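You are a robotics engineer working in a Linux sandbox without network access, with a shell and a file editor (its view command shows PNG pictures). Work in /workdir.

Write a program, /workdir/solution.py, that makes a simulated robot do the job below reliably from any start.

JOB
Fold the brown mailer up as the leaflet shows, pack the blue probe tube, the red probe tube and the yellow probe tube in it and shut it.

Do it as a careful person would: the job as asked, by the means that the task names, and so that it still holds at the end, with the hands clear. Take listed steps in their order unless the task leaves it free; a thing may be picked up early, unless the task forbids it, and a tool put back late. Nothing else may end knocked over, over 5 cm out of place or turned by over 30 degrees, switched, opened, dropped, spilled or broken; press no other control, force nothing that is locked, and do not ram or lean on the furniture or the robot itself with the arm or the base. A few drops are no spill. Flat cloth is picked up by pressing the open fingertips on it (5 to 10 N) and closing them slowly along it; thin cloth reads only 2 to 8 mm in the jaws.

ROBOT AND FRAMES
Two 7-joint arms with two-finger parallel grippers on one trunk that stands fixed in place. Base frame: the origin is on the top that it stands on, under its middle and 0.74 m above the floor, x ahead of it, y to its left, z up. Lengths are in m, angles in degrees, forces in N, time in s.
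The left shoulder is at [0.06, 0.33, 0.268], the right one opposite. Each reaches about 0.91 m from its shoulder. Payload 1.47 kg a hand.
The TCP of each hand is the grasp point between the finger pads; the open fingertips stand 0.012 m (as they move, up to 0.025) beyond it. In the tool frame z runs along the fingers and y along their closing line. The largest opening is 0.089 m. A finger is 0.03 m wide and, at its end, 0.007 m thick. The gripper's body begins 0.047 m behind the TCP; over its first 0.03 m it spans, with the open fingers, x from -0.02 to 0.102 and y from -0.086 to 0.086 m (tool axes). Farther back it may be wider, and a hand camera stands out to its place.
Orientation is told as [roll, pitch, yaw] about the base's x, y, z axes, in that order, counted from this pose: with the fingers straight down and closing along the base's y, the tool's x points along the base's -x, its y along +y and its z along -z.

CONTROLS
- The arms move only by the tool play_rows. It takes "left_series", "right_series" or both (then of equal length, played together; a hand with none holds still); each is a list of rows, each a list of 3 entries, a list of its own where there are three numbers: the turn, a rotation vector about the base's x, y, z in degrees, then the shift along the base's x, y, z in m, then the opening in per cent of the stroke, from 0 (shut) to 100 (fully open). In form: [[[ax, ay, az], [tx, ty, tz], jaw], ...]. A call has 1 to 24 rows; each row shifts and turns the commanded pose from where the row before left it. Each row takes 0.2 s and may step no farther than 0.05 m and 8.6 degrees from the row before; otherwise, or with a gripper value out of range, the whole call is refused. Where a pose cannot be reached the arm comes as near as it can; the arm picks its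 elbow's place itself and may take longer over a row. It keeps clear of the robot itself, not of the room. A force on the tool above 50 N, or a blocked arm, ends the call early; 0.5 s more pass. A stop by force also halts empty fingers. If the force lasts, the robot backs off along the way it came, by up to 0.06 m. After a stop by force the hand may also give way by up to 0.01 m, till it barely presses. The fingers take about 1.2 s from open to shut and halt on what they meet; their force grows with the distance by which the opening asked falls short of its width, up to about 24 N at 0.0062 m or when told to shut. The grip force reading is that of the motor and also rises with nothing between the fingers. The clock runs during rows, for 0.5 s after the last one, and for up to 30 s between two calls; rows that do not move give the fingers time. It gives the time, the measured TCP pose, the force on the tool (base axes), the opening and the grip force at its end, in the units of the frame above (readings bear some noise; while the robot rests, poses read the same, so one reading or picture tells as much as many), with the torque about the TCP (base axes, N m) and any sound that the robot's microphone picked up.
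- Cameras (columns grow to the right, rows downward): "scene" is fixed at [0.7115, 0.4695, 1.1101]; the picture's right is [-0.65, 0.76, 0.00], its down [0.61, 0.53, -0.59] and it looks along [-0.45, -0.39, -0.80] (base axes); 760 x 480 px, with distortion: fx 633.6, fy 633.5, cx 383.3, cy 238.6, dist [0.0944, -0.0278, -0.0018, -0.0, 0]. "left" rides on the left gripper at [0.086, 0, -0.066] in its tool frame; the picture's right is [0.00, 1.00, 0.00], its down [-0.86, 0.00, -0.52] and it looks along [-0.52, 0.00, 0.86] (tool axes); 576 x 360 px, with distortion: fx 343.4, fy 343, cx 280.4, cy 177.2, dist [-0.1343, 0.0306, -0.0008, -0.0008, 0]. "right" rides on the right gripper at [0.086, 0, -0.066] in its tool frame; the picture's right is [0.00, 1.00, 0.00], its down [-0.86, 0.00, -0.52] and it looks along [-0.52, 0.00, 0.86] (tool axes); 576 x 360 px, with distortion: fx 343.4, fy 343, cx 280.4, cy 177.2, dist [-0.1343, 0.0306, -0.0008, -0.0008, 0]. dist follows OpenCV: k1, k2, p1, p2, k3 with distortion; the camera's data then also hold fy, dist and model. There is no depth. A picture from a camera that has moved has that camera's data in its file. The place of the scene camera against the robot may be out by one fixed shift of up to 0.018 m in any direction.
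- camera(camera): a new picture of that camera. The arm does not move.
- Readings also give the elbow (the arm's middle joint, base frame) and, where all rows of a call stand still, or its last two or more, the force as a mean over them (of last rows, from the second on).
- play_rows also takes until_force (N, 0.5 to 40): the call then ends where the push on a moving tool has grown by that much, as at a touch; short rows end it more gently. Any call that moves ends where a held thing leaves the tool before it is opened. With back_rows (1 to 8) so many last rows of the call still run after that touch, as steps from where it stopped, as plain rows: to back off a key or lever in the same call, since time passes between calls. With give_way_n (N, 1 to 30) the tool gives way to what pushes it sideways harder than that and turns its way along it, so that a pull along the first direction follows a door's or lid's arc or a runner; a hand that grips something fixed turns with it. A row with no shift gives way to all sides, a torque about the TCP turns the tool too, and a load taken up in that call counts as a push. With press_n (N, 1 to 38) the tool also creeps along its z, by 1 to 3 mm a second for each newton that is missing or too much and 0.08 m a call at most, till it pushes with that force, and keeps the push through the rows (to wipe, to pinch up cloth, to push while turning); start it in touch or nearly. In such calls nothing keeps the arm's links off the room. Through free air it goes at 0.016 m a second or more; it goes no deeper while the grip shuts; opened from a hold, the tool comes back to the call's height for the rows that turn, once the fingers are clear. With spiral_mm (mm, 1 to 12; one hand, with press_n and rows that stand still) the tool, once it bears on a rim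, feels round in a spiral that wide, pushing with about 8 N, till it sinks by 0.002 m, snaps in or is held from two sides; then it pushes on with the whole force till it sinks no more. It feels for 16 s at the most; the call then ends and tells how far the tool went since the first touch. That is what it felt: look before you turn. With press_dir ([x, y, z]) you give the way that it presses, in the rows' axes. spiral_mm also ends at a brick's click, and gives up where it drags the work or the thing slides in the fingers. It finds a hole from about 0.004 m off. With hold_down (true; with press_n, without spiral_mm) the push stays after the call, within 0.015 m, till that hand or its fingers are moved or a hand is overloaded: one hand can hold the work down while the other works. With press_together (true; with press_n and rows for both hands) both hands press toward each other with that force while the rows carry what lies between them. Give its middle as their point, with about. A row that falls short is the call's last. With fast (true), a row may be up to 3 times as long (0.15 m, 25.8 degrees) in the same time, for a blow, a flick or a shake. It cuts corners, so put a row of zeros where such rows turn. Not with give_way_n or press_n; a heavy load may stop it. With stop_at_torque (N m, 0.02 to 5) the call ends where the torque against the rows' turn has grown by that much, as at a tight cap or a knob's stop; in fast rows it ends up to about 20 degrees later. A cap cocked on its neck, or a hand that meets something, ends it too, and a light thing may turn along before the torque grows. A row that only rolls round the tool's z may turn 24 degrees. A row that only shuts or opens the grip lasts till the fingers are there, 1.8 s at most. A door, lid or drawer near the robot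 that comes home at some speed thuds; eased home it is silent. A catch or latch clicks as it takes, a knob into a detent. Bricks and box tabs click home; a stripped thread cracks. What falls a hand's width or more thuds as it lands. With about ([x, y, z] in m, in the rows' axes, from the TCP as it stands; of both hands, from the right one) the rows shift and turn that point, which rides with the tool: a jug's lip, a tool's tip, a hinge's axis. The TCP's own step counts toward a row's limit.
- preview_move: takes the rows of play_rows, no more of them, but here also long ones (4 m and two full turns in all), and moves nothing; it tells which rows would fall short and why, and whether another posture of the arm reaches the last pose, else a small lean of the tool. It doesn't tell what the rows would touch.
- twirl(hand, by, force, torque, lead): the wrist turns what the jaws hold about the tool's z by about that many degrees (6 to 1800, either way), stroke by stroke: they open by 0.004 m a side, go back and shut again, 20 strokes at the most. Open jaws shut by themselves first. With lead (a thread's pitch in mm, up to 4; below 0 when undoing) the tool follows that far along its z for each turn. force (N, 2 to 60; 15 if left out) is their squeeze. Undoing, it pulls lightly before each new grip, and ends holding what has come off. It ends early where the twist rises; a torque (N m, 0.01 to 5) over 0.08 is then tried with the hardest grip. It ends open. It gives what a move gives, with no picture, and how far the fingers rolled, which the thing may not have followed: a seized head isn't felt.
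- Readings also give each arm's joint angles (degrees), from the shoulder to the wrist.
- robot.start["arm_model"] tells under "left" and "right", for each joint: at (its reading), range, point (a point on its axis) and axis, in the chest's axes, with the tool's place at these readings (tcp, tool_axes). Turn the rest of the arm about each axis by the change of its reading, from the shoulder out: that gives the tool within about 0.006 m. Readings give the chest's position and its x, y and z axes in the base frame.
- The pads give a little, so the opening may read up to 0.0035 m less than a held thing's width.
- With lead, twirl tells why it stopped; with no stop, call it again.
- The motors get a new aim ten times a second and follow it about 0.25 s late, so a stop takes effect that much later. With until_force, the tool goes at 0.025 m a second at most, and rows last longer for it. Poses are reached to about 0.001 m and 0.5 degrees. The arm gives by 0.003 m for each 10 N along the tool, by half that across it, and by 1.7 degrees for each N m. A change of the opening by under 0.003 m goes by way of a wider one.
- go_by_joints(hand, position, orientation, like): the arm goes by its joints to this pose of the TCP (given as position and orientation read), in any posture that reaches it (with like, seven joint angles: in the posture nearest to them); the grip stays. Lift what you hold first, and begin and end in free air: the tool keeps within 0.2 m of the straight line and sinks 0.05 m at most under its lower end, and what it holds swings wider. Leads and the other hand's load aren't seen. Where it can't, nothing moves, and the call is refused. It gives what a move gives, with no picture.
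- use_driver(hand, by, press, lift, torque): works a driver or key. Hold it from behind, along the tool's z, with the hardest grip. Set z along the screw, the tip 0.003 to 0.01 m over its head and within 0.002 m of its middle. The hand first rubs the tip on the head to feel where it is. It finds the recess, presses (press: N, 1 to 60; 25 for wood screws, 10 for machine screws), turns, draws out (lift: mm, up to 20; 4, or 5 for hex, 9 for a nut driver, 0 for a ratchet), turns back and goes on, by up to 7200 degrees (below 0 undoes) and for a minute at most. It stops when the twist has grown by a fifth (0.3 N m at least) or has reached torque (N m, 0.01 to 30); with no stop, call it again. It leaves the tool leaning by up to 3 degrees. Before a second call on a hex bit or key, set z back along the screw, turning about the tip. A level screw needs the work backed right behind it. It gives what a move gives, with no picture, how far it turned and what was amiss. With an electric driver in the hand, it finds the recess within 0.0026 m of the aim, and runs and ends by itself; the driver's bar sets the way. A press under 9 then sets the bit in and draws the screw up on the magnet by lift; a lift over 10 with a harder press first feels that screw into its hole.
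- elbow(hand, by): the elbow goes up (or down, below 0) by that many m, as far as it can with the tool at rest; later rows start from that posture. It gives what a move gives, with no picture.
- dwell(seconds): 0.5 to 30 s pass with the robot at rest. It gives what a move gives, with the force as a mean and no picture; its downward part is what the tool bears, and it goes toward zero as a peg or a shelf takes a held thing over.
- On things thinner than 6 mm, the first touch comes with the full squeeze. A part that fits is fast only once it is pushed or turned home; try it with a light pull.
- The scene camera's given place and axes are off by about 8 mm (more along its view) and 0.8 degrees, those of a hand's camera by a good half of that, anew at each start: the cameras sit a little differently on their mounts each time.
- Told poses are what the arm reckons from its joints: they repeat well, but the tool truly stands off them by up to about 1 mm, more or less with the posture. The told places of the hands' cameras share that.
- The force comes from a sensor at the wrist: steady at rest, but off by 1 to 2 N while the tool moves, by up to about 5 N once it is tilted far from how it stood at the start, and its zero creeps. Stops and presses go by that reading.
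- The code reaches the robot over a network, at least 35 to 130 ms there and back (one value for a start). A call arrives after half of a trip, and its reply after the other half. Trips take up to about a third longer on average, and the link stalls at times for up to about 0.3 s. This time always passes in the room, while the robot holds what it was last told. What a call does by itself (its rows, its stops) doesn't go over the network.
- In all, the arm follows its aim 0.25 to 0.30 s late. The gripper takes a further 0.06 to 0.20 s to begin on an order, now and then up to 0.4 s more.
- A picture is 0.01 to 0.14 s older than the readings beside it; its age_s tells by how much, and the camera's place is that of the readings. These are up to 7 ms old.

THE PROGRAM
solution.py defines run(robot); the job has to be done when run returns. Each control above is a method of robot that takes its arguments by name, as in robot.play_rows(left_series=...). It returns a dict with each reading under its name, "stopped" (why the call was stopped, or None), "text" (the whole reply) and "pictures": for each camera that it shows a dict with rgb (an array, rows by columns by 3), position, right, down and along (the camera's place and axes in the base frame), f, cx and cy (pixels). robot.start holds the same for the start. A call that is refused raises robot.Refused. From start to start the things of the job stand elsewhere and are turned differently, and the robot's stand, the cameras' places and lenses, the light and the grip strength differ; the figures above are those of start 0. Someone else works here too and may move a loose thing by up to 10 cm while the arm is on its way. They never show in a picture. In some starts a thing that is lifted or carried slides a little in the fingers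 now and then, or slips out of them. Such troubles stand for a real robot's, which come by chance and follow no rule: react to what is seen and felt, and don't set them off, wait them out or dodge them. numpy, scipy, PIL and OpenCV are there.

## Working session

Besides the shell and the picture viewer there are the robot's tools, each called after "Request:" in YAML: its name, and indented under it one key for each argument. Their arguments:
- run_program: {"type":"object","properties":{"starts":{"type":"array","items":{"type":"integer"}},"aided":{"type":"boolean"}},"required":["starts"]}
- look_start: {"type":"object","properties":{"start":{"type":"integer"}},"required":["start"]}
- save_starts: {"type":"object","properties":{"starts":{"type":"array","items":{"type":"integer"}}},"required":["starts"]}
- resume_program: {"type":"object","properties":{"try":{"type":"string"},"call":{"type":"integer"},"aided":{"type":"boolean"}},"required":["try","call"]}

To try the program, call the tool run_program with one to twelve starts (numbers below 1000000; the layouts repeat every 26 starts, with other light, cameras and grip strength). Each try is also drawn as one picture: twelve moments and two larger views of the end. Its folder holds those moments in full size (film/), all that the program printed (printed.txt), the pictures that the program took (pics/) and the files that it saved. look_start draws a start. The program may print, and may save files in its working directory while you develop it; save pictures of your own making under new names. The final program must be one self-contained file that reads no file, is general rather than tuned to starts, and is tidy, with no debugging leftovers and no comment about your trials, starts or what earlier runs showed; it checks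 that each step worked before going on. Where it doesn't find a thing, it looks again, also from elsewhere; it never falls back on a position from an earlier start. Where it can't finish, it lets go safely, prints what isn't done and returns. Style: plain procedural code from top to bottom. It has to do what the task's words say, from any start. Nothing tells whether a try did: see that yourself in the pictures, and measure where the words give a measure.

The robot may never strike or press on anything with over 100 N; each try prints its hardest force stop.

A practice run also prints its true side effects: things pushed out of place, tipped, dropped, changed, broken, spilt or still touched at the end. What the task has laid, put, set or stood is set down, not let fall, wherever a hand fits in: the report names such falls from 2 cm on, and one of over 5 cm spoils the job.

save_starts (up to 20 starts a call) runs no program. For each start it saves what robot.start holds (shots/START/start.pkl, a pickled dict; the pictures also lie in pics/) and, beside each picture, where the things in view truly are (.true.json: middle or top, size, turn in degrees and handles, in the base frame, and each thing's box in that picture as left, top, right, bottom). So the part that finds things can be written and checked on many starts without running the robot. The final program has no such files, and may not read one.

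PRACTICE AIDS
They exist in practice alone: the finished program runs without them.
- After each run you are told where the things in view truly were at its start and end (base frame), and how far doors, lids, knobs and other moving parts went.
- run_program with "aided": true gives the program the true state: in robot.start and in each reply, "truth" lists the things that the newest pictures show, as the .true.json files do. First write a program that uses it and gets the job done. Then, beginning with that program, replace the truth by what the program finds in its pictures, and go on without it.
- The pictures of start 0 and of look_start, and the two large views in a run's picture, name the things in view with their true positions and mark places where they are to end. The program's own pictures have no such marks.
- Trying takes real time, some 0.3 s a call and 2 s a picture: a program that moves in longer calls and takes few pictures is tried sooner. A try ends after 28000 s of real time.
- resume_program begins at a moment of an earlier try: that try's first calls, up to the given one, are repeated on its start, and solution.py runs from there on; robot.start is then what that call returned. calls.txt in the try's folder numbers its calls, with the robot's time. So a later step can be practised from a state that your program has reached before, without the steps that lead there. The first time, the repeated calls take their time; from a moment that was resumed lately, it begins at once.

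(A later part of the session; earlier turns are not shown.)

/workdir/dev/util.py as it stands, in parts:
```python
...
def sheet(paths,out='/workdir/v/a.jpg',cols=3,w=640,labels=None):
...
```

```bash
cd /workdir; cat runs/055_start65/log.txt; sed -n 138,200p runs/055_start65/calls.txt | cut -c1-200; cat dev/util.py
```

```text
 31 c20 214,135,61 bench 348.0 468.0
 50 c29 L9 279,133,63 moved -27,-2,2
 74 c40 L11 279,136,63 front=81
127 c62 L13 257,167,-89 back=83
184 c85 L15 254,147,1 front=74 back=77 fe+=90 be+=84
208 c94 L16 255,149,1 front=80 back=84
225 c99 thick 9.6
239 c107 heard: click 31
While folding the second side: the right hand did not touch down at the expected height.
276 c124 in <lambda> fold_side hold_floor hold_down touch_down
L_position: [0.5102, 0.2196, 0.3299]; L_contact_force: [-0.5, 0.0, 0.2]; R_position: [0.1781, 0.1129, 0.0322]; R_contact_force: [-0.3, -0.7, 0.3]
289 c134 L18 229,128,205 front=88 be+=90
While folding the second side: the right hand did not touch down at the expected height.
297 c138 in <lambda> fold_side hold_floor hold_down touch_down
L_position: [0.4079, 0.1107, 0.2405]; L_contact_force: [-0.6, -0.1, 0.1]; R_position: [0.1737, 0.117, 0.0959]; R_contact_force: [-0.5, -0.5, 0.2]
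311 c148 L19 171,236,194 moved -57,108,-11
While folding the second side: the right hand could not reach its goal.
322 c153 in <lambda> fold_side turn_mailer pinch_front_wall travel move
L_position: [0.5098, 0.2202, 0.3297]; L_contact_force: [-0.2, 0.0, 0.2]; R_position: [0.1816, 0.2635, 0.1129]; R_contact_force: [18.8, -23.3, 15.7]; R hand out of reach, approached as far as the arm can: row 1 (row 1: the arm would meet the robot's body; short by 0
While letting go: the right hand could not reach its goal
331 c161 L21 170,265,239 moved -1,30,45
While folding the second side: the right hand could not reach its goal.
335 c163 in <lambda> fold_side turn_mailer pinch_front_wall travel move
L_position: [0.5101, 0.2201, 0.3297]; L_contact_force: [-0.4, 0.1, 0.3]; R_position: [0.1692, 0.2728, 0.1202]; R_contact_force: [6.6, -3.6, 5.8]; R hand out of reach, approached as far as the arm can: row 3 (row 3: the arm would meet the robot's body; short by 0
While letting go: the right hand could not reach its goal
343 c171 L22 173,267,244 moved 4,2,5
While folding the second side: the right hand could not reach its goal.
347 c173 in <lambda> fold_side turn_mailer pinch_front_wall travel move
L_position: [0.5099, 0.22, 0.3301]; L_contact_force: [-0.5, 0.1, 0.3]; R_position: [0.1684, 0.2769, 0.1246]; R_contact_force: [4.1, 0.4, 6.2]; R hand out of reach, approached as far as the arm can: row 2 (row 2: the arm would meet the other arm; short by 0.00
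While letting go: the right hand could not reach its goal
NOT DONE folding the second side
138 297.0 s play_rows
139 297.1 s camera
140 297.2 s camera
141 297.2 s camera
142 299.3 s play_rows
143 301.3 s go_by_joints
144 303.9 s play_rows
145 305.9 s play_rows
146 307.9 s go_by_joints
147 310.6 s play_rows
148 310.6 s camera
149 312.7 s play_rows
150 312.8 s camera
151 315.8 s go_by_joints
152 321.3 s play_rows
153 322.1 s play_rows
154 322.2 s camera
155 322.2 s camera
156 322.3 s camera
157 325.2 s play_rows
158 326.2 s go_by_joints
159 329.4 s play_rows
160 331.2 s play_rows
161 331.3 s camera
162 333.6 s go_by_joints
163 334.8 s play_rows
164 334.9 s camera
165 335.0 s camera
166 335.0 s camera
167 337.1 s play_rows
168 338.1 s go_by_joints
169 340.8 s play_rows
170 342.6 s play_rows
171 342.7 s camera
172 345.1 s go_by_joints
173 346.7 s play_rows
174 346.8 s camera
175 346.9 s camera
176 347.0 s camera
177 349.0 s play_rows
178 350.0 s go_by_joints
179 352.7 s play_rows
import numpy as np, json, cv2, pickle, glob, os
from PIL import Image, ImageDraw
def load(path):
    c=json.load(open(path.replace('.png','.json')))
    for k in ('position','right','down','along','dist'): c[k]=np.array(c[k],float)
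    c['rgb']=np.array(Image.open(path).convert('RGB'))
    return c
def proj(c,P):
    d=np.asarray(P,float)-c['position']
    z=d@c['along']; x=d@c['right']/z; y=d@c['down']/z
    k1,k2,p1,p2,k3=c['dist']; r=x*x+y*y; g=1+k1*r+k2*r*r+k3*r**3
    xd=x*g+2*p1*x*y+p2*(r+2*x*x); yd=y*g+p1*(r+2*y*y)+2*p2*x*y
    return np.stack([c['f']*xd+c['cx'],c['fy']*yd+c['cy']],-1)
def ortho(c,x0,x1,y0,y1,z,res):
    xs=np.arange(x1,x0,-res); ys=np.arange(y1,y0,-res)
    X,Y=np.meshgrid(xs,ys,indexing='ij')
    uv=proj(c,np.stack([X,Y,0*X+z],-1)).astype(np.float32)
    return cv2.remap(c['rgb'],uv[...,0],uv[...,1],cv2.INTER_CUBIC)
def sheet(paths,out='/workdir/v/a.jpg',cols=3,w=640,labels=None):
    ims=[Image.open(p).convert('RGB') if isinstance(p,str) else Image.fromarray(p) for p in paths]
    h=int(w*ims[0].height/ims[0].width); rows=(len(ims)+cols-1)//cols
    S=Image.new('RGB',(w*cols,h*rows))
    for i,a in enumerate(ims):
        a=a.resize((w,h),Image.LANCZOS)
        t=labels[i] if labels else (os.path.basename(paths[i]) if isinstance(paths[i],str) else str(i))
        ImageDraw.Draw(a).text((4,2),t,fill='yellow',font_size=16)
        S.paste(a,(w*(i%cols),h*(i//cols)))
    S.save(out,quality=88)
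```

View /workdir/runs/055_start65/film.png

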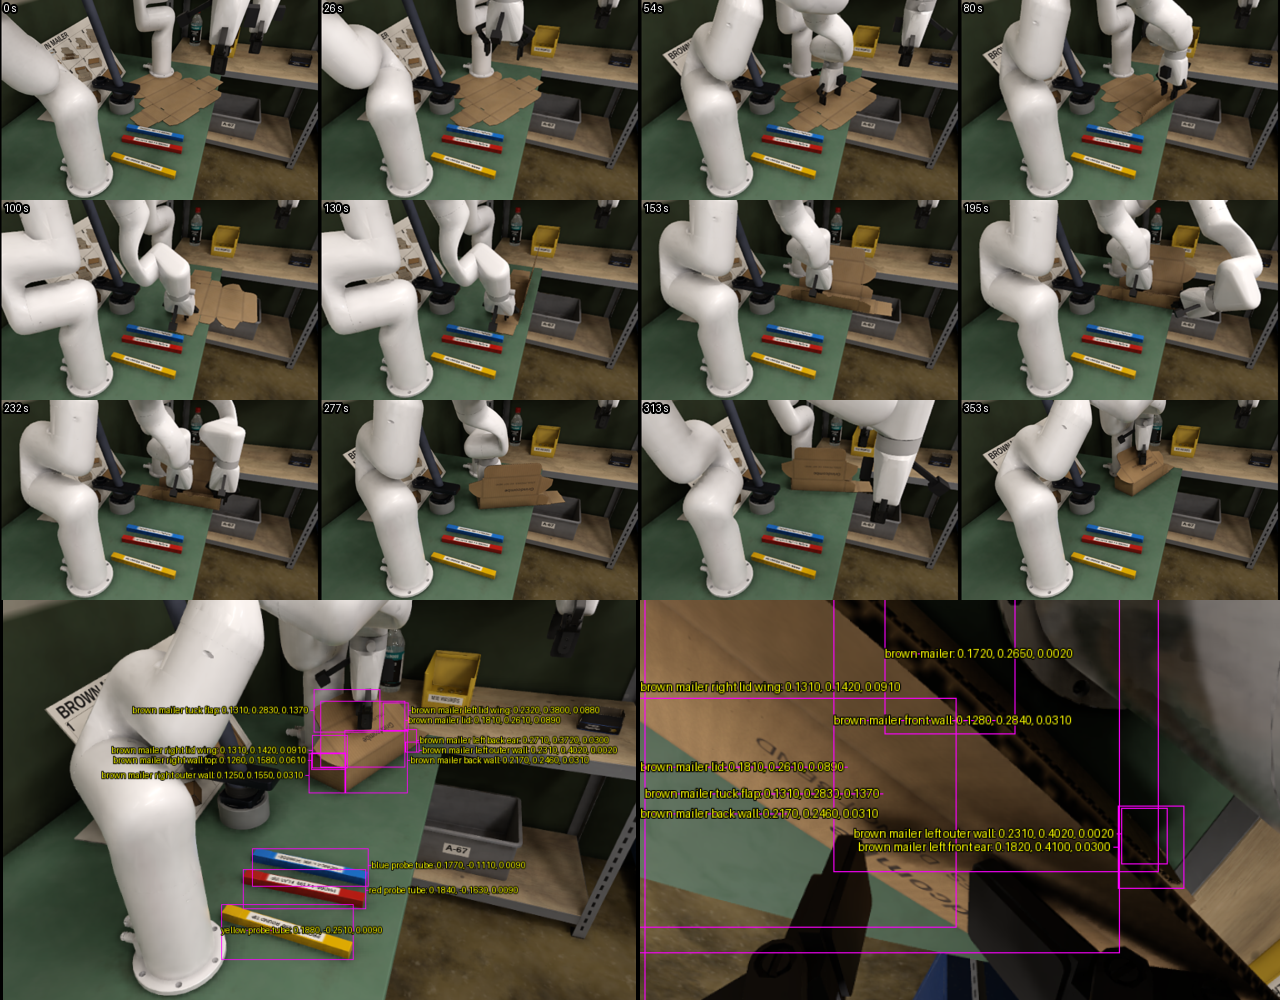

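```bash
cd /workdir; python3 -c "
import sys; sys.path.insert(0,'dev')
from util import *
d='runs/055_start65/pics/'
sheet([d+x+'.png' for x in ['138_left','156_scene','157_left','158_right','165_left','171_scene','172_left','173_right','180_left']],cols=3,w=600)"; sed -n 105,137p runs/055_start65/calls.txt | tr '\n' ';'
```

```text
105 235.3 s play_rows;106 236.7 s play_rows;107 238.9 s play_rows;108 240.4 s play_rows;109 243.6 s play_rows;110 243.7 s camera;111 247.9 s go_by_joints;112 251.4 s play_rows;113 253.4 s play_rows;114 255.0 s play_rows;115 257.1 s play_rows;116 259.1 s play_rows;117 260.0 s elbow;118 262.1 s play_rows;119 264.1 s play_rows;120 265.2 s elbow;121 267.0 s play_rows;122 269.8 s play_rows;123 273.1 s play_rows;124 276.5 s play_rows;125 276.6 s camera;126 276.6 s camera;127 276.7 s camera;128 279.6 s play_rows;129 280.6 s go_by_joints;130 283.0 s play_rows;131 284.7 s play_rows;132 287.3 s go_by_joints;133 289.2 s play_rows;134 289.2 s camera;135 294.2 s play_rows;136 295.1 s elbow;137 296.0 s play_rows;
```

View /workdir/v/a.jpg

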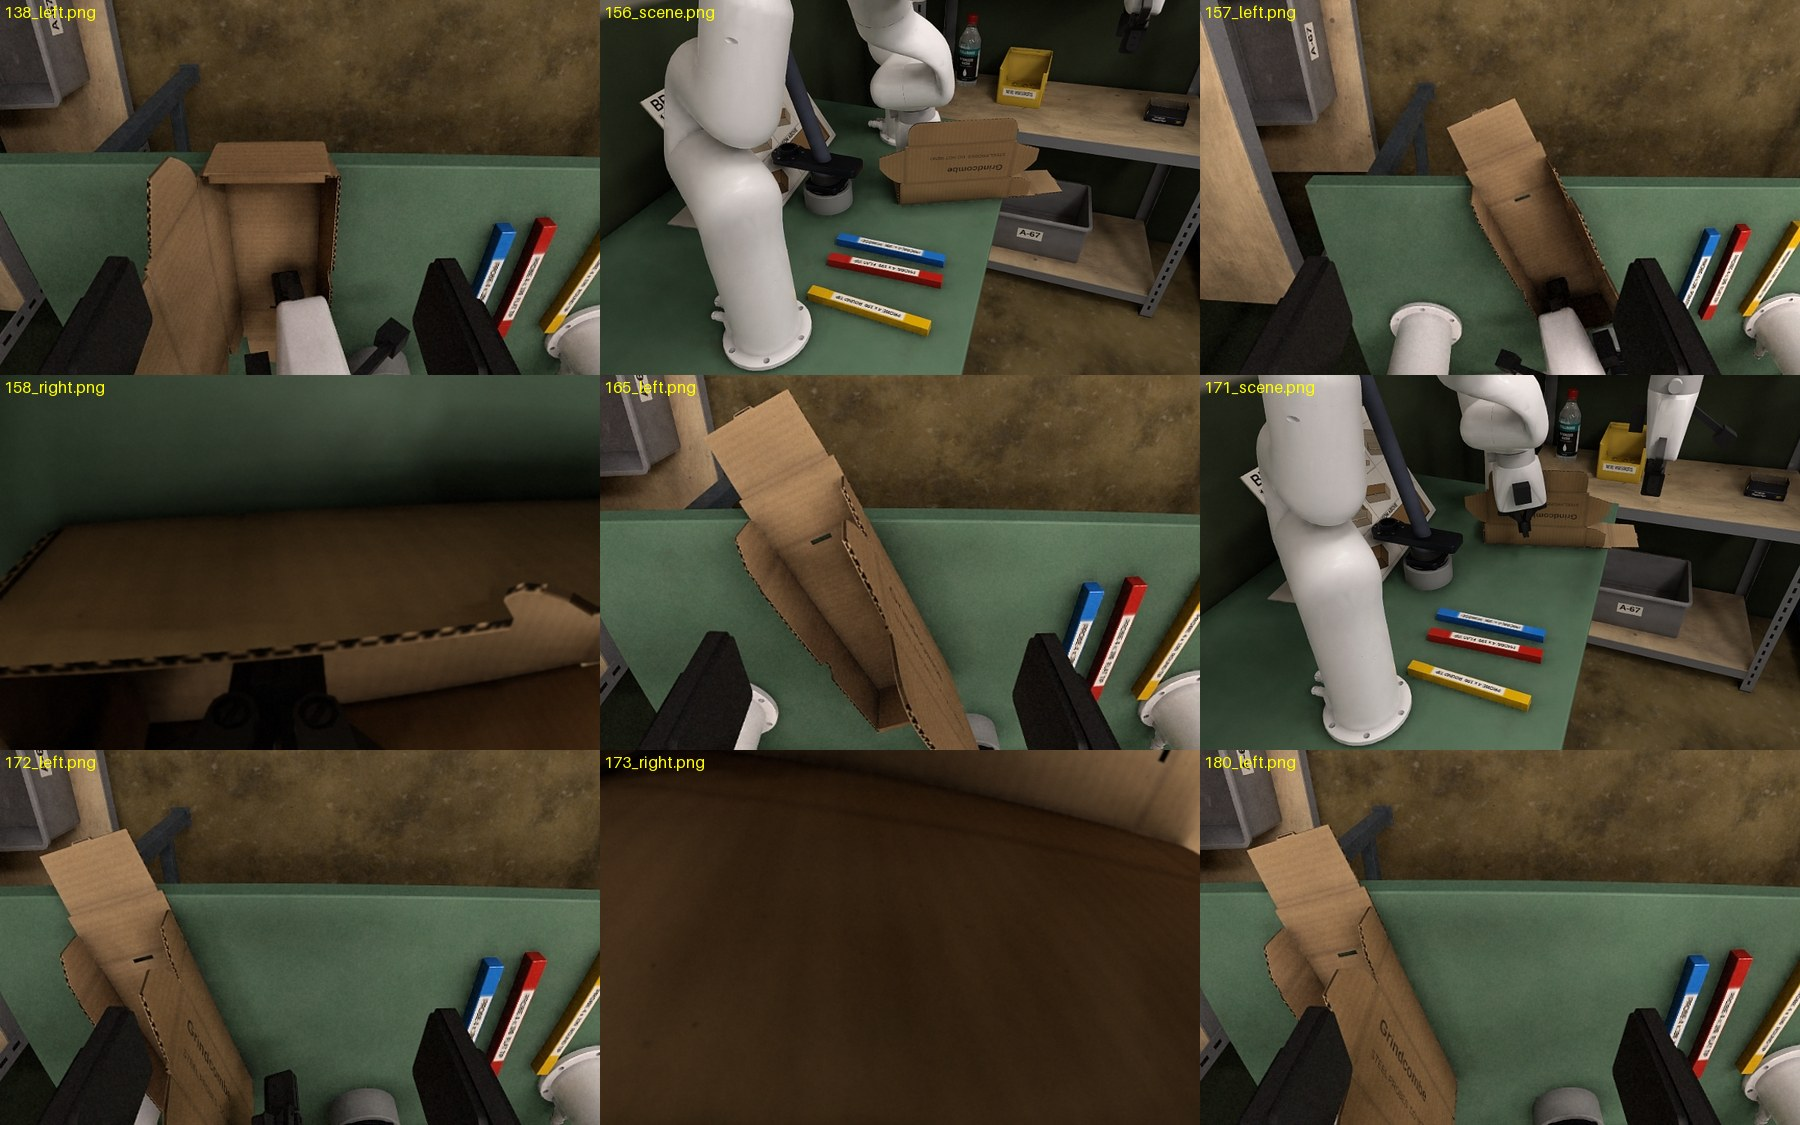

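```bash
cd /workdir; for s in 55 68 56 58 69; do echo "== $s"; cut -c1-260 runs/055_start$s/log.txt; done
```

```text
== 55
 30 c20 235,158,95 bench 348.0 420.0
 51 c30 L9 267,162,96 moved -19,5,1
While folding the front wall: the front wall does not stay up.
108 c53 in fold_front_wall crease_wall
L_position: [0.4422, 0.1492, 0.2406]; L_contact_force: [0.3, 0.5, 0.2]; R_position: [0.2425, 0.1298, 0.0143]; R_contact_force: [-1.9, -4.3, 20.8]
154 c78 L16 268,167,97 front=81
208 c101 L18 258,158,-89 back=83
236 c116 L19 256,146,-1 back=79
265 c125 L20 257,150,1 front=73 fe+=90 be+=84
288 c134 L21 257,152,1 front=81 back=84 be+=90
306 c139 thick 9.7
318 c146 heard: click 31
358 c166 L23 231,129,205 front=89
392 c179 L24 232,131,206 fe-=84 be-=87
413 c187 thick 9.7
416 c189 heard: click 
456 c209 L26 232,133,205 fe-=90 w-=93
508 c232 L28 256,143,3 moved -2,5,3 w+=84
518 c238 L30 blue 54,-72,-2 sh0.45 err 0,0,-0
520 c240 L31 blue 74,-73,-1 sh0.66 err 0,0,-0
552 c262 L34 254,141,3 w-=98
552 c262 in b(15,0)
564 c268 in b(-16,-2)
588 c282 in b(-18,-2) r(14,0)
600 c288 in b(-36,-2) r(-17,0)
635 c310 in b(-36,-1) r(-16,0) y(16,0)
663 c324 L42 284,49,90 w-=94
666 c326 L43 284,49,90 sh0.62
686 c335 L44 284,49,90 sh0.71 tuck=54
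717 c351 L45 286,52,91 back=90 lid=91 tuck=90
done
== 68
 32 c20 232,163,85 bench 348.0 468.0
 52 c29 L9 266,166,87 moved -22,3,2
While folding the front wall: the front wall does not stay up.
110 c52 in fold_front_wall crease_wall
L_position: [0.4405, 0.153, 0.2394]; L_contact_force: [-0.1, 0.4, 0.0]; R_position: [0.2349, 0.1338, 0.0141]; R_contact_force: [-1.2, -4.3, 21.5]
154 c76 L16 265,169,87 front=81
208 c99 L18 258,158,-89 back=83
238 c113 L19 254,145,-0 back=79
268 c122 L20 255,148,1 front=74 fe+=87 be+=84
291 c131 L21 255,150,1 front=80 back=84
310 c137 thick 9.3
323 c144 heard: click 31
363 c164 L23 232,128,205 front=89 be+=90
397 c177 L24 232,130,206 fe-=81 be-=84
418 c185 thick 9.6
421 c187 heard: click 
462 c207 L26 233,132,206 fe-=90 be-=90 w-=93
516 c230 L28 254,141,2 w+=87
546 c248 in b(15,1)
557 c254 L32 254,140,2 w-=97
557 c254 in b(-11,2)
591 c276 in b(-12,1) r(16,0)
604 c282 in b(-28,3) r(-10,0)
640 c304 in b(-30,2) r(-11,1) y(14,-1)
669 c320 L41 284,46,90 sh0.63
689 c329 L42 284,46,90 sh0.66 tuck=57
722 c346 L43 287,48,90 back=90 lid=91 tuck=90
done
== 56
 31 c20 185,163,88 bench 348.0 418.0
While folding the front wall: the right hand stopped in row 4 (right hand): the force on the tool passed its limit at 50 N (the readings are from after the stop); the commanded pose is now the measured one.
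 48 c26 in fold_front_wall carry move
L_position: [0.51, 0.2199, 0.3297]; L_contact_force: [0.0, 0.1, 0.2]; R_position: [0.2157, 0.1267, 0.015]; R_contact_force: [0.4, -0.6, 1.8]
 60 c36 L9 211,165,90 moved 26,2,1
 77 c47 L10 267,169,92 moved -28,4,3
100 c58 L12 268,171,92 front=81
155 c81 L14 256,159,-89 back=84
184 c96 L15 256,146,-0 back=80
213 c105 L16 257,149,1 front=74 fe+=90 be+=84
236 c114 L17 257,151,2 front=80 back=84
254 c119 thick 9.7
272 c129 L18 259,151,1 ow+=52 wt+=43 iw+=60
285 c133 thick 9.2
297 c140 heard: click 31
338 c161 L20 231,129,205 front=89 be+=90
372 c174 L21 231,132,206 fe-=78 be-=75
392 c181 thick 9.2
401 c187 heard: click 
435 c203 L23 232,133,205 fe-=90 be-=90 w-=93
489 c226 L25 255,140,2 w+=84
500 c232 L27 blue 135,-117,-18 sh0.53 err 0,0,-0
While packing the tubes: the right hand came down on something beside the tube.
504 c234 in pack_tubes fetch_tube grip_tube
L_position: [0.5092, 0.2196, 0.3296]; L_contact_force: [-0.2, 0.4, 0.2]; R_position: [0.1354, -0.1177, 0.0423]; R_contact_force: [0.3, 0.1, 1.1]
522 c247 L29 253,139,2 w-=98
525 c249 L30 blue 208,-108,-18 sh0.88 err 0,0,-0
527 c251 L31 blue 206,-109,-18 sh0.49 err 0,0,-0
547 c263 in b(16,1)
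559 c269 in b(-12,1)
595 c291 in b(-14,2) r(16,0)
606 c297 in b(-33,1) r(-14,0)
642 c319 in b(-34,1) r(-15,0) y(17,1)
673 c335 L42 284,47,90 sh0.69
693 c345 L43 284,47,90 sh0.63 back=91 tuck=54
727 c363 L44 288,50,90 lid=91 tuck=90
746 c373 L45 286,58,92 moved -2,8,1
done
== 58
 30 c20 256,165,122 bench 398.0 468.0
 52 c30 L9 334,176,121 moved -45,11,-0
 78 c43 L12 335,180,121 front=14
While folding the front wall: the left hand stopped in row 3 (left hand): the force on the tool passed its limit at 52 N (the readings are from after the stop); the commanded pose is now the measured one.
 92 c47 in fold_front_wall crease_wall move
L_position: [0.3771, 0.1966, 0.0406]; L_contact_force: [0.9, 1.2, 3.3]; R_position: [0.3305, 0.1296, 0.0146]; R_contact_force: [-1.2, -1.3, 3.3]
106 c58 L13 333,179,122 front=81
166 c84 L15 266,197,-89 back=83
194 c99 L16 254,156,-0 back=79
223 c108 L17 255,159,1 front=74 fe+=87 be+=87
246 c117 L18 255,160,1 front=82 back=84
264 c123 thick 9.2
273 c129 heard: click 
316 c151 L20 241,128,205 front=89
349 c164 L21 240,132,206 fe-=81 be-=84
368 c171 thick 9.6
380 c178 heard: click 31
413 c193 L23 241,133,206 fe-=90 be-=90 w-=93
466 c216 L25 253,141,3 w+=84
494 c234 in b(16,2)
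506 c240 in b(-9,2)
529 c254 in b(-17,3) r(16,0)
540 c260 in b(-34,3) r(-16,0)
563 c274 in b(-36,3) r(-17,0) y(15,1)
590 c288 L35 283,47,90 w+=89
593 c290 L36 283,47,90 sh0.61
612 c299 L37 283,48,90 sh0.67 tuck=54 w-=97
643 c315 L38 287,49,90 back=90 lid=91 tuck=90
done
== 69
 31 c20 192,215,78 bench 298.0 468.0
 49 c29 L9 227,219,80 moved -29,4,2
 73 c40 L11 226,221,80 front=81
130 c63 L13 228,148,-89 back=82
189 c87 L15 236,149,1 front=74 back=77 fe+=87 be+=84
212 c96 L16 235,153,2 front=80 back=85
231 c102 thick 9.6
248 c112 L17 237,152,1 ow+=51 wt+=43 iw+=60
262 c116 thick 9.3
293 c130 thick 9.6
306 c137 heard: click 38
While folding the first side: the left hand stopped in row 2 (right hand): the force on the tool passed its limit at 50 N (the readings are from after the stop); the commanded pose is now the measured one.
306 c138 in <lambda> fold_side lock_side move
L_position: [0.3538, 0.1363, 0.0892]; L_contact_force: [-0.5, 0.3, 1.3]; R_position: [0.1853, 0.1355, 0.0292]; R_contact_force: [-0.3, -1.0, 0.6]
384 c178 L22 232,129,205 front=90 be+=90
418 c191 L23 232,132,206 fe-=81 be-=78
438 c198 thick 9.6
447 c204 heard: click 
483 c220 L25 233,133,205 fe-=90 be-=90 w-=93
535 c243 L27 236,142,2 w+=84
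577 c269 in b(16,0)
589 c275 in b(-10,-1)
623 c297 in b(-12,0) r(16,0)
635 c303 in b(-28,0) r(-9,0)
669 c325 in b(-29,-1) r(-10,1) y(16,-1)
700 c341 L41 234,47,90 sh0.58
718 c349 L42 234,47,90 sh0.69 tuck=57
749 c365 L43 236,49,90 back=90 lid=91 tuck=90
done
```

```bash
cd /workdir; ls runs/055_start55/pics | grep png | sed -n 12,24p | tr '\n' ' '; echo;  ls runs/055_start68/pics | grep png | sed -n 12,24p | tr '\n' ' '; echo; ls runs/055_start58/pics | grep png | sed -n 12,22p | tr '\n' ' '; echo; ls runs/055_start56/pics | grep png | sed -n 12,20p | tr '\n' ' '; python3 - <<'E'
import sys; sys.path.insert(0,'dev')
from util import *
import glob
fs=[]
for s,a,b in ((55,12,18),(58,12,18)):
    f=sorted(glob.glob(f'runs/055_start{s}/pics/*.png'))[a:b]; fs+=f
sheet(fs,cols=3,w=600)
E
```

```text
036_left.png 042_left.png 051_left.png 059_left.png 067_left.png 068_scene.png 069_left.png 070_right.png 078_left.png 090_left.png 098_left.png 117_left.png 126_left.png 
035_left.png 041_left.png 050_left.png 059_left.png 067_left.png 068_scene.png 069_left.png 070_right.png 078_left.png 088_left.png 096_left.png 115_left.png 124_left.png 
036_left.png 039_left.png 045_left.png 053_left.png 061_scene.png 062_left.png 063_right.png 073_left.png 097_left.png 106_left.png 124_left.png 
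033_scene.png 034_left.png 035_right.png 044_left.png 057_left.png 063_left.png 072_left.png 092_left.png 101_left.png 
```

View /workdir/v/a.jpg

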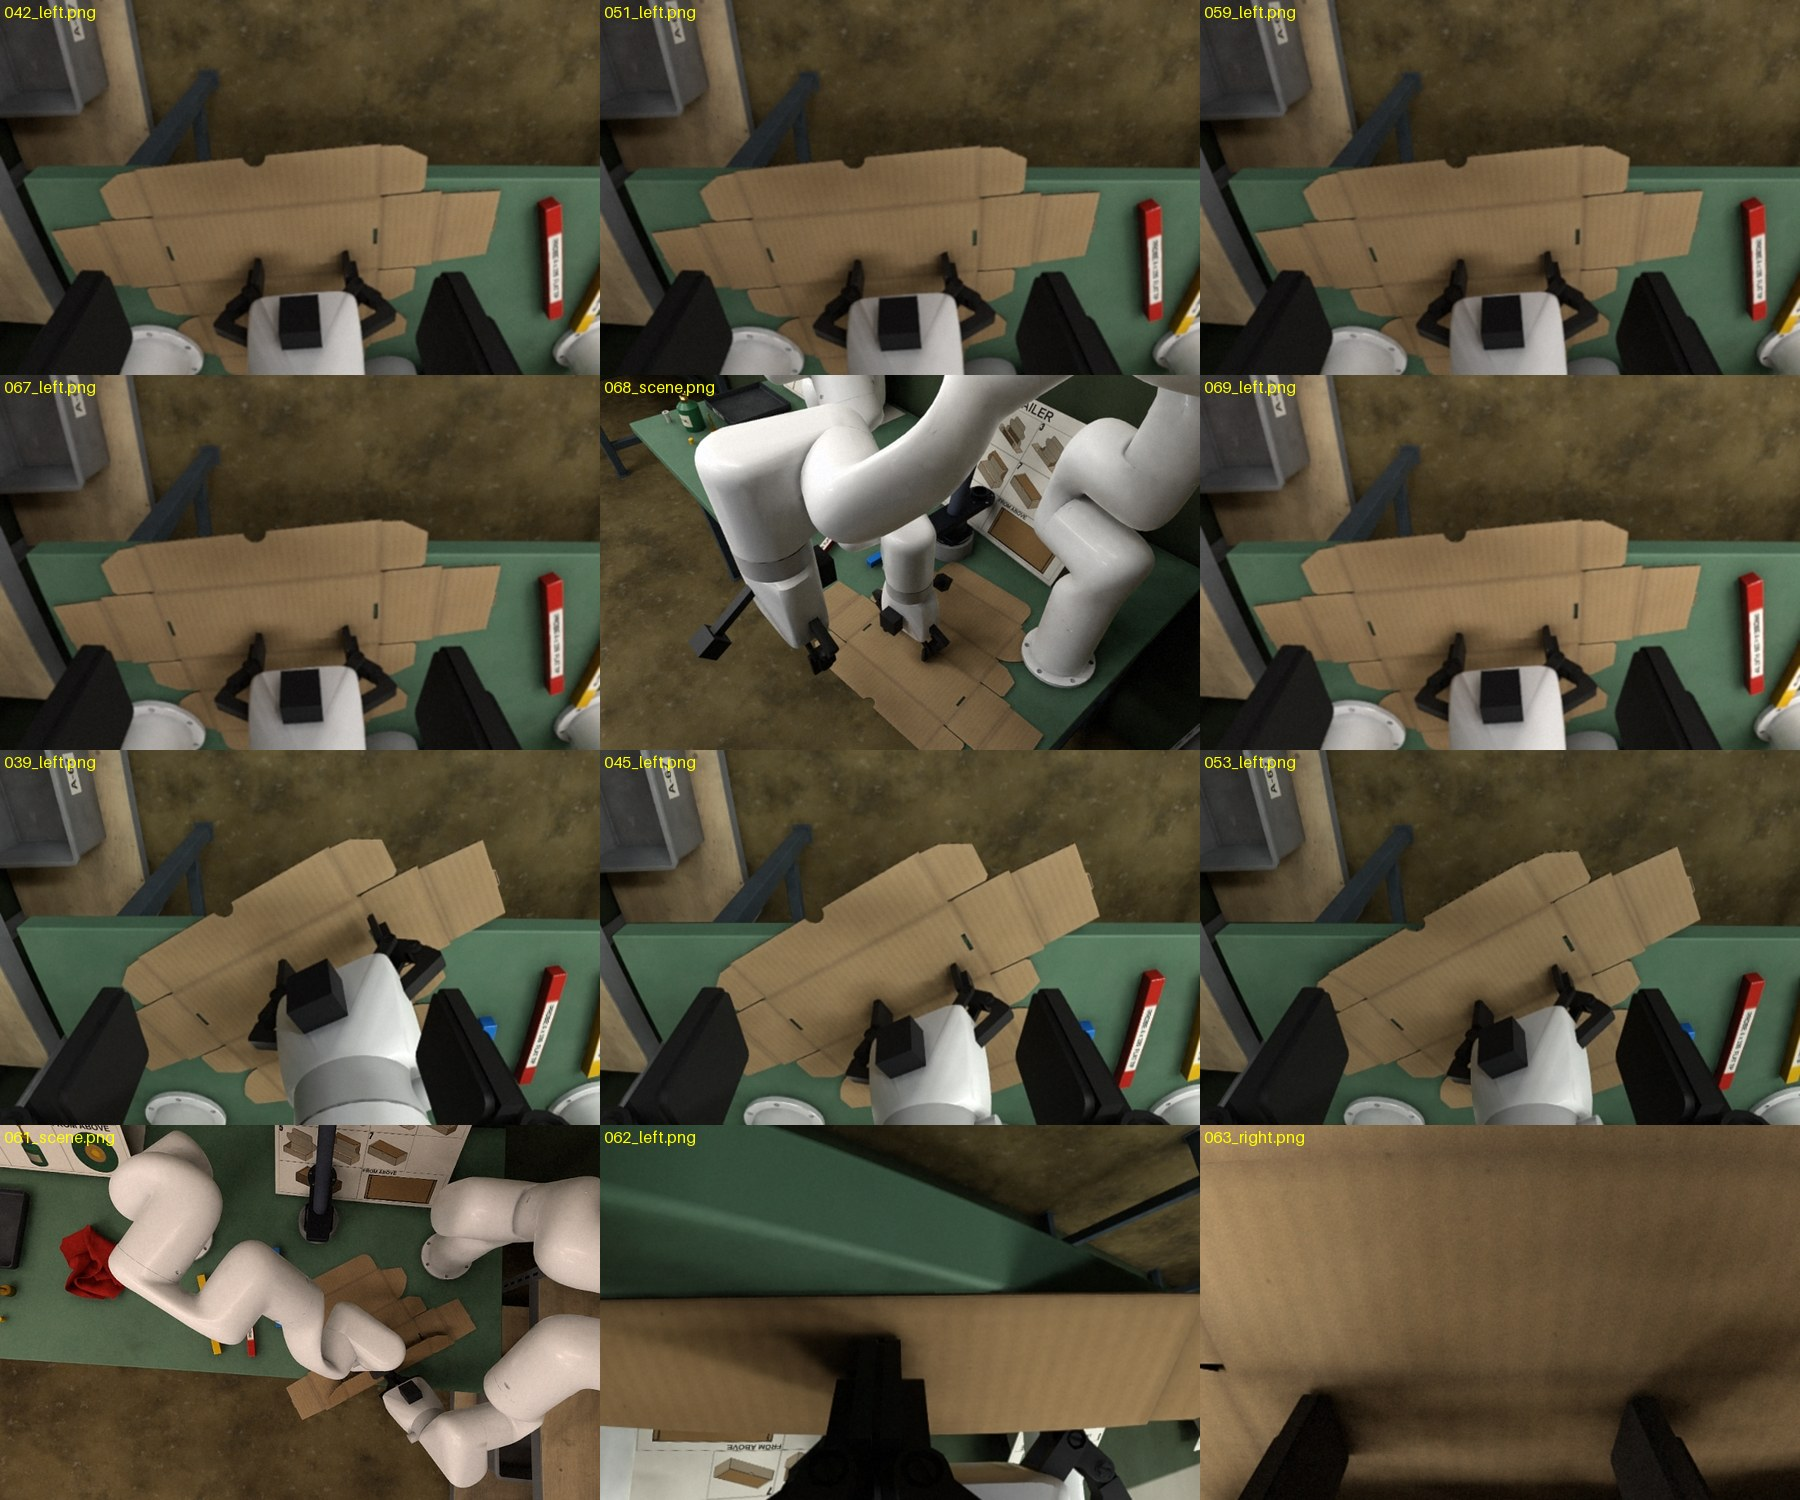

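```bash
cd /workdir; ls runs/055_start69/pics | grep scene; ls runs/055_start56/pics | grep scene;  python3 - <<'E'
import sys; sys.path.insert(0,'dev')
from util import *
import glob
fs=[]
for s in (56,69):
    for f in sorted(glob.glob(f'runs/055_start{s}/pics/*scene.png'))[1:]:
        n=int(os.path.basename(f)[:3]); d=os.path.dirname(f)
        fs+=[f,f'{d}/{n+1:03d}_left.png',f'{d}/{n+2:03d}_right.png']
sheet(fs,cols=3,w=600)
E
for s in 53 60 61 62 64 66; do echo "== $s"; cut -c1-200 runs/055_start$s/log.txt | grep -v "thick\|heard\| in [bry](" | tr '\n' '|'; echo; done
```

```text
000_scene.json
000_scene.png
172_scene.json
172_scene.png
000_scene.json
000_scene.png
033_scene.json
033_scene.png
275_scene.json
275_scene.png
== 53
 31 c20 318,208,91 bench 398.0 468.0| 66 c33 L10 317,211,91 front=81|122 c57 L12 276,167,-89 back=83|178 c80 L14 255,158,1 front=73 back=76 fe+=90 be+=84|201 c89 L15 255,159,2 front=80 back=84|270 c121 L17 240,128,205 front=89 be+=90|304 c134 L18 240,131,206 fe-=81 be-=84|367 c163 L20 242,132,205 fe-=90 be-=90 w-=93|421 c186 L22 253,143,2 w+=84|462 c210 L26 253,141,2 w-=97|558 c266 L33 283,47,90 w-=93|562 c268 L34 283,46,90 sh0.57|581 c277 L35 283,47,90 sh0.67 tuck=54|612 c293 L36 286,48,90 back=90 lid=91 tuck=90|done|
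== 60
 31 c20 243,173,65 bench 398.0 468.0| 51 c29 L9 313,173,69 moved -60,0,4| 61 c38 L11 333,174,70 moved -12,2,1| 84 c49 L13 333,178,70 front=81|139 c72 L15 276,241,-89 back=81|195 c95 L17 257,160,1 front=74 back=76 fe+=87 be+=84|218 c104 L18 257,161,1 front=80 back=83|290 c138 L20 242,129,205 front=89 be+=90|323 c151 L21 242,133,206 fe-=81 be-=78|386 c180 L23 243,133,205 fe-=90 be-=90 w-=93|439 c203 L25 255,142,2 w+=84|448 c209 L27 blue 232,-99,17 sh0.90 err 0,0,0|450 c211 L28 blue 231,-99,17 sh0.52 err 0,0,0|482 c229 L30 255,140,2 w-=98|571 c279 L37 285,48,90 sh0.64|590 c288 L38 285,48,90 sh0.72 tuck=54|621 c304 L39 286,50,90 back=90 lid=91 tuck=90|done|
== 61
 31 c20 222,215,100 bench 348.0 468.0| 51 c30 L9 261,221,101 moved -22,6,1| 75 c41 L11 261,223,101 front=81|133 c65 L13 276,209,-88 back=84|159 c79 L14 255,156,-0 back=80|188 c88 L15 256,159,1 front=74 fe+=90 be+=87|212 c97 L16 256,161,1 front=80 back=84|282 c130 L18 231,128,205 front=89|316 c143 L19 231,131,205 fe-=84 be-=87|382 c174 L21 233,134,206 fe-=90 w-=93|435 c197 L23 253,141,2 w+=87|465 c215 L26 252,140,2 w-=97|While packing the tubes: the tube slipped out of the right hand.|548 c265 in pack_tubes fetch_tube lay_tube_in|L_position: [0.5104, 0.2191, 0.3303]; L_contact_force: [0.1, 1.0, 0.0]; R_position: [0.2522, 0.1234, 0.1091]; R_contact_force: [0.2, 0.3, -0.3]|619 c308 L39 284,47,90 sh0.60|639 c317 L40 284,48,90 sh0.71 tuck=54|670 c333 L41 287,49,90 back=90 lid=91 tuck=90|done|
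== 62
 30 c20 279,94,88 bench 348.0 420.0| 65 c33 L10 280,96,88 front=81|121 c56 L12 257,148,-88 back=83|178 c79 L14 256,149,1 front=74 back=77 fe+=90 be+=84|201 c88 L15 256,151,2 front=81 back=84 be+=90|272 c121 L17 231,129,205 front=89|305 c134 L18 232,130,205 fe-=84 be-=87|370 c164 L20 234,132,205 fe-=90 w-=93|422 c187 L22 256,141,2 w+=87|463 c211 L26 255,140,2 w-=97|575 c277 L35 285,47,90 sh0.67|594 c286 L36 285,48,90 tuck=57|626 c302 L37 288,49,91 back=90 lid=91 tuck=90|done|
== 64
 32 c20 223,214,99 bench 348.0 466.0| 53 c30 L9 259,218,100 moved -23,4,1| 76 c41 L11 259,220,101 front=81|133 c65 L13 266,214,-89 back=82|160 c79 L14 252,153,-0 back=78|190 c88 L15 252,158,1 front=73 fe+=90 be+=84|213 c97 L16 253,159,2 front=81 back=84|284 c130 L18 232,126,205 front=89 be+=90|317 c143 L19 232,129,206 fe-=84 be-=84|382 c172 L21 233,128,205 fe-=90 be-=90 w-=90|436 c195 L23 253,141,2 w+=87|444 c199 L24 253,141,2 w-=94|525 c247 L31 253,141,2 w-=97|588 c283 L35 282,45,90 w-=93|591 c285 L36 283,44,90 sh0.59|612 c294 L37 283,44,90 sh0.68 tuck=57|644 c310 L38 285,47,90 back=90 lid=91 tuck=90|665 c320 L39 284,57,92 moved -1,10,2|done|
== 66
 31 c20 230,164,65 bench 348.0 468.0| 51 c29 L9 280,165,68 moved -33,1,3| 93 c46 L12 278,169,69 front=81|147 c69 L14 256,159,-89 back=83|205 c93 L16 255,148,1 front=75 back=77 fe+=87 be+=84|228 c102 L17 255,149,1 front=81 back=84|297 c134 L19 232,130,205 front=89 be+=90|331 c147 L20 232,133,206 fe-=84 be-=87|395 c177 L22 234,135,206 fe-=90 w-=93|430 c194 L23 258,139,-1 moved 5,4,-1|449 c200 L24 257,144,2 w+=87|459 c206 L26 blue 226,-124,0 sh0.52 err 0,0,0|478 c218 L27 256,142,2 w-=98|586 c280 L35 284,47,90 w-=94|590 c282 L36 284,47,90 sh0.58|611 c292 L37 284,47,90 sh0.70 tuck=54|642 c308 L38 286,49,90 back=90 lid=91 tuck=90|done|
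```

View /workdir/v/a.jpg

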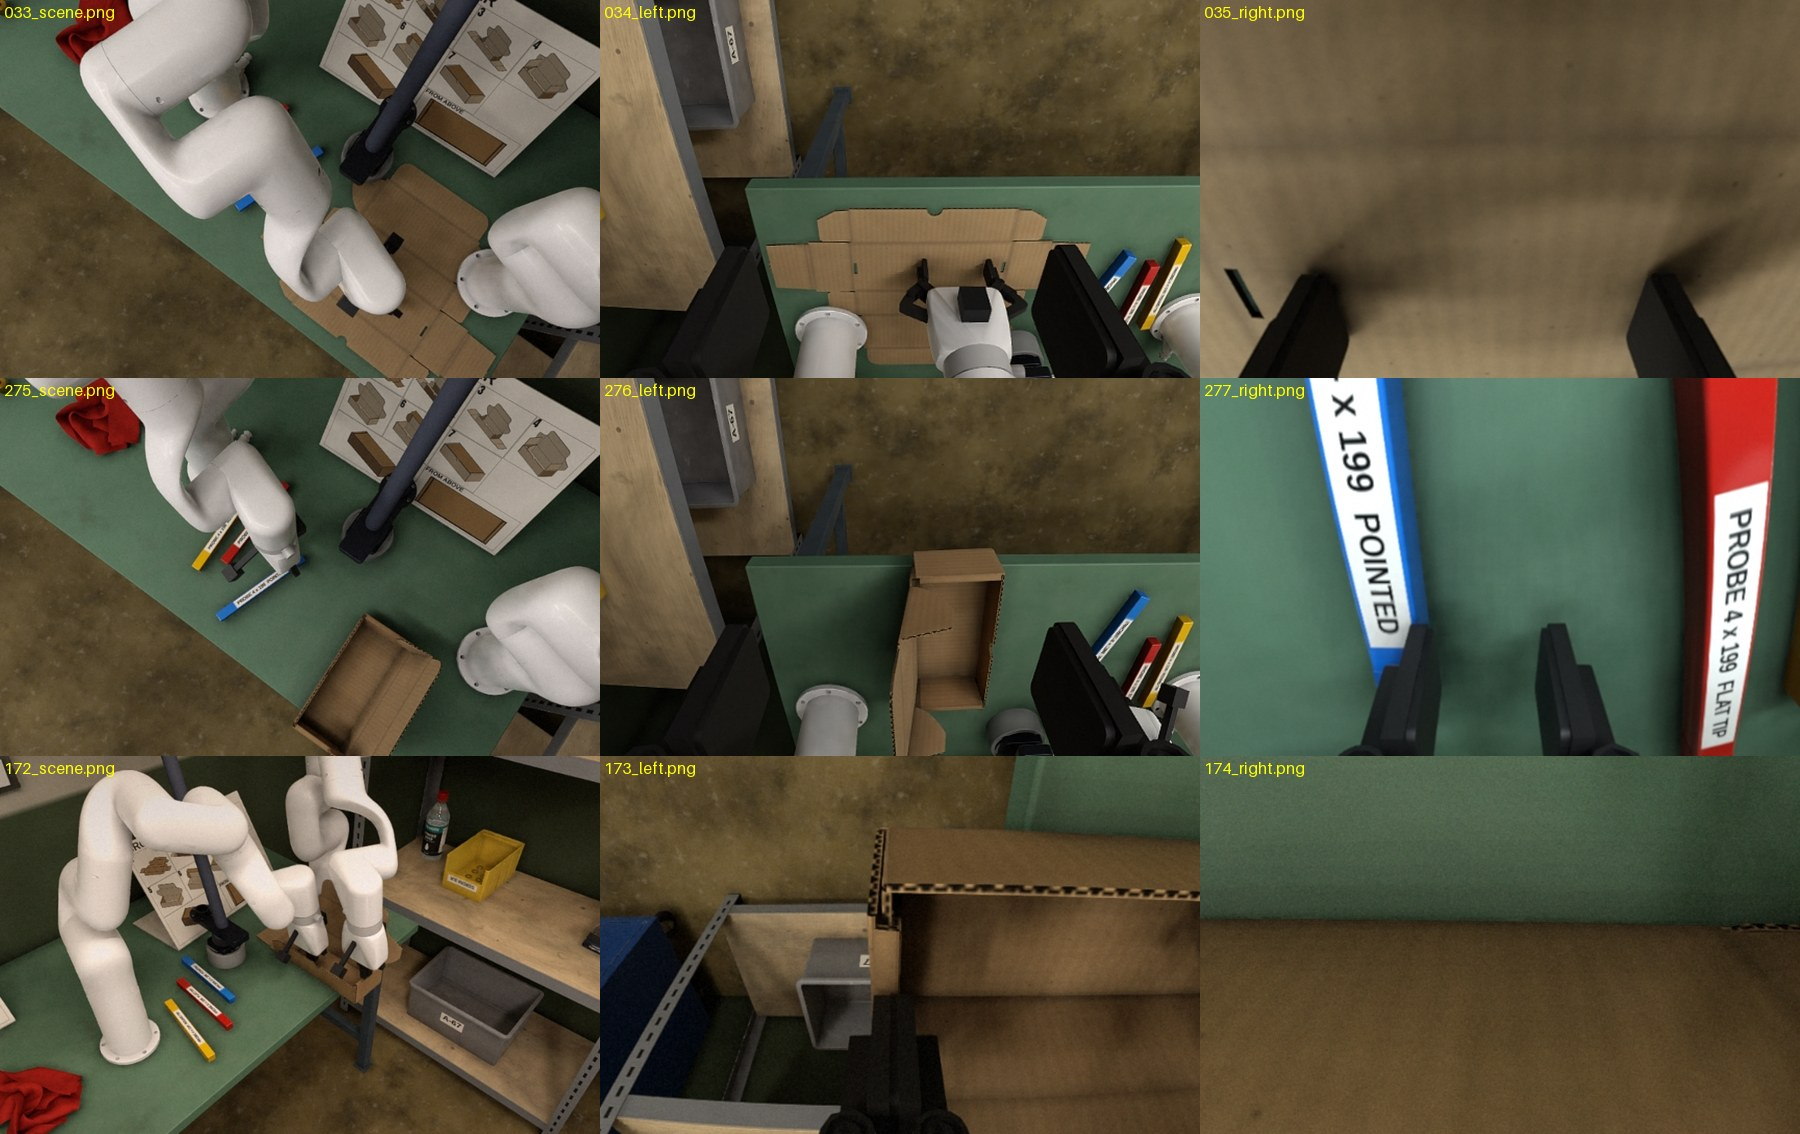

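```bash
cd /workdir; sed -n 258,268p runs/055_start61/calls.txt | tr '\n' ';'; echo; sed -n 215,226p runs/055_start61/calls.txt | tr '\n' ';'; echo;  for s in 28 45 41; do ls runs/052_start$s/log.txt runs/052_start$s/printed.txt 2>/dev/null; cat runs/052_start$s/log.txt 2>/dev/null | cut -c1-160 | tr '\n' '|' || true; [ -f runs/052_start$s/log.txt ] || cut -c1-160 runs/052_start$s/printed.txt | tr '\n' '|'; echo; done; ls v | head -50
```

```text
258 538.4 s play_rows;259 538.4 s camera;260 540.2 s play_rows;261 541.6 s play_rows;262 543.4 s play_rows;263 544.2 s play_rows;264 545.3 s play_rows;265 548.3 s play_rows;266 548.4 s camera;267 548.5 s camera;268 548.5 s camera;
215 464.6 s camera;216 466.9 s play_rows;217 470.1 s play_rows;218 473.5 s play_rows;219 475.1 s play_rows;220 476.1 s play_rows;221 476.1 s camera;222 479.0 s play_rows;223 479.1 s camera;224 480.6 s play_rows;225 482.2 s play_rows;226 484.0 s play_rows;
runs/052_start28/printed.txt
 31 c20 230,278,73 bench 398.0 518.0| 53 c30 L9 321,287,78 moved -40,9,5| 63 c39 L11 343,289,79 moved -12,2,1| 88 c50 L13 342,290,80 front=81/81|144 c73 L15 277,283,-89 ERR 0,3,0 back=82/82|171 c87 L16 258,155,-0 moved 5,0,-0 back=78/78|201 c96 L17 259,159,1 front=73/74 fe+=93/93 be+=87|224 c105 L18 259,160,1 front=80/81 back=84/83|242 c110 thick 9.1|254 c117 heard: click 24|295 c138 L20 242,130,205 moved -1,5,0 front=89/90|330 c151 L21 242,134,206 fe-=78/79 be-=78|351 c159 thick 9.5|361 c165 heard: click |370 c171 L22 243,136,207 fe-=90 be-=90|394 c181 L23 243,136,206 w-=93/93|430 c199 L24 259,148,-0 moved 6,3,-0|450 c205 L25 255,152,3 w+=84|478 c223 in b(15,2)|While packing the tubes: the right hand met something in the mailer.|484 c225 in pack_tubes shove_tubes_back|L_position: [0.5097, 0.2203, 0.3293]; L_contact_force: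 [-0.2, 0.3, 0.2]; R_position: [0.2569, 0.0787, 0.0329]; R_contact_force: [0.4, 0.6, 0.2]|502 c238 in b(14,2)|515 c244 in b(-16,3)|538 c258 in b(-16,4)/(-16,2) r(15,1)|550 c264 in b(-32,3) r(-14,2)|While packing the tubes: the tube slipped out of the right hand.|565 c272 in pack_tubes fetch_tube lay_tube_in|L_position: [0.5093, 0.2198, 0.3294]; L_contact_force: [-0.3, 0.2, 0.0]; R_position: [0.2545, 0.1327, 0.1087]; R_contact_force: [0.0, 0.4, -0.1]|584 c285 in b(-32,4)/(-34,2) r(-14,2)/(-16,2)|587 c287 L38 yellow 231,-150,-12 sh0.94 err -1,-1,-1|609 c301 in b(-33,3) r(-15,2) y(14,1)|636 c315 L41 285,47,90 w+=88/86|640 c317 L42 285,47,90 sh0.55|661 c326 L43 285,47,90 sh0.67 tuck=54/55 w-=97/93|700 c347 L45 287,47,91 back=90 lid=90/92 tuck=90/88|700 c347 lid 89 back 90|708 c351 done|
runs/052_start45/printed.txt
 33 c20 235,197,75 bench 348.0 468.0| 53 c29 L9 287,203,77 moved -22,6,2| 78 c40 L11 286,206,77 front=81/81|135 c63 L13 257,177,-89 back=82/83|193 c86 L15 254,149,1 front=74/74 back=77/76 fe+=90/92 be+=87|218 c95 L16 253,151,2 front=81/81 back=84/83|235 c100 thick 9.6|250 c109 heard: click 24|290 c129 L18 232,128,205 front=89/90|325 c142 L19 232,131,206 fe-=81 be-=84|345 c149 thick 9.3|355 c155 heard: click |365 c161 L20 233,131,206 fe-=90 be-=90|389 c171 L21 233,131,205 w-=93/93|447 c194 L23 256,144,3 w+=87|458 c200 L25 blue 184,-106,5 sh0.53 err 0,0,0|478 c212 L26 255,143,3 w-=98/92|478 c212 in b(14,1)/(14,-2)|490 c218 in b(-16,1)/(-17,-1)|526 c240 in b(-20,1) r(15,0)|538 c246 in b(-34,0) r(-15,2)/(-17,-0)|575 c268 in b(-37,1)/(-38,-1) r(-18,0)/(-20,0) y(15,1)|607 c284 L36 282,46,90 sh0.66|628 c294 L37 282,46,90 sh0.36 tuck=57/54|668 c315 L39 285,47,90 back=90 lid=90/92 tuck=90/88 wt+=84/79|668 c315 lid 90 back 90|677 c319 done|
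runs/052_start41/printed.txt
 30 c20 219,166,57 bench 348.0 466.0| 50 c29 L9 291,162,61 moved -43,-4,4| 76 c42 L12 291,165,62 front=81/80|129 c64 L14 278,256,-89 back=81/82|187 c87 L16 253,158,1 front=73/74 back=76/75 fe+=90/93 be+=87|210 c96 L17 253,160,2 front=80/80 back=84/83|226 c101 thick 9.2|238 c108 heard: click 24|279 c129 L19 230,128,206 front=89/90|313 c142 L20 231,131,206 fe-=81 be-=81|335 c151 thick 9.6|339 c153 heard: click |355 c163 L21 232,134,207 fe-=90 be-=90|378 c173 L22 232,134,206 w-=93/92|430 c196 L24 255,139,2 w+=87|459 c214 in b(14,1)|470 c220 in b(-10,1)|503 c242 in b(-15,2)/(-18,1) r(14,0)|514 c248 in b(-27,2) r(-8,0)/(-10,-1)|549 c270 in b(-28,3)/(-31,1) r(-10,0)/(-13,-1) y(16,1)|575 c284 L36 285,44,90 w+=91/89|579 c286 L37 285,44,90 sh0.64|598 c295 L38 284,45,90 tuck=54/55|636 c316 L40 287,46,90 back=90 lid=90/92 tuck=90/88|636 c316 lid 90 back 90|644 c320 done|
a.jpg
b.jpg
m0.jpg
m1.jpg
m2.jpg
mounts.pkl
o002.jpg
o010.jpg
```

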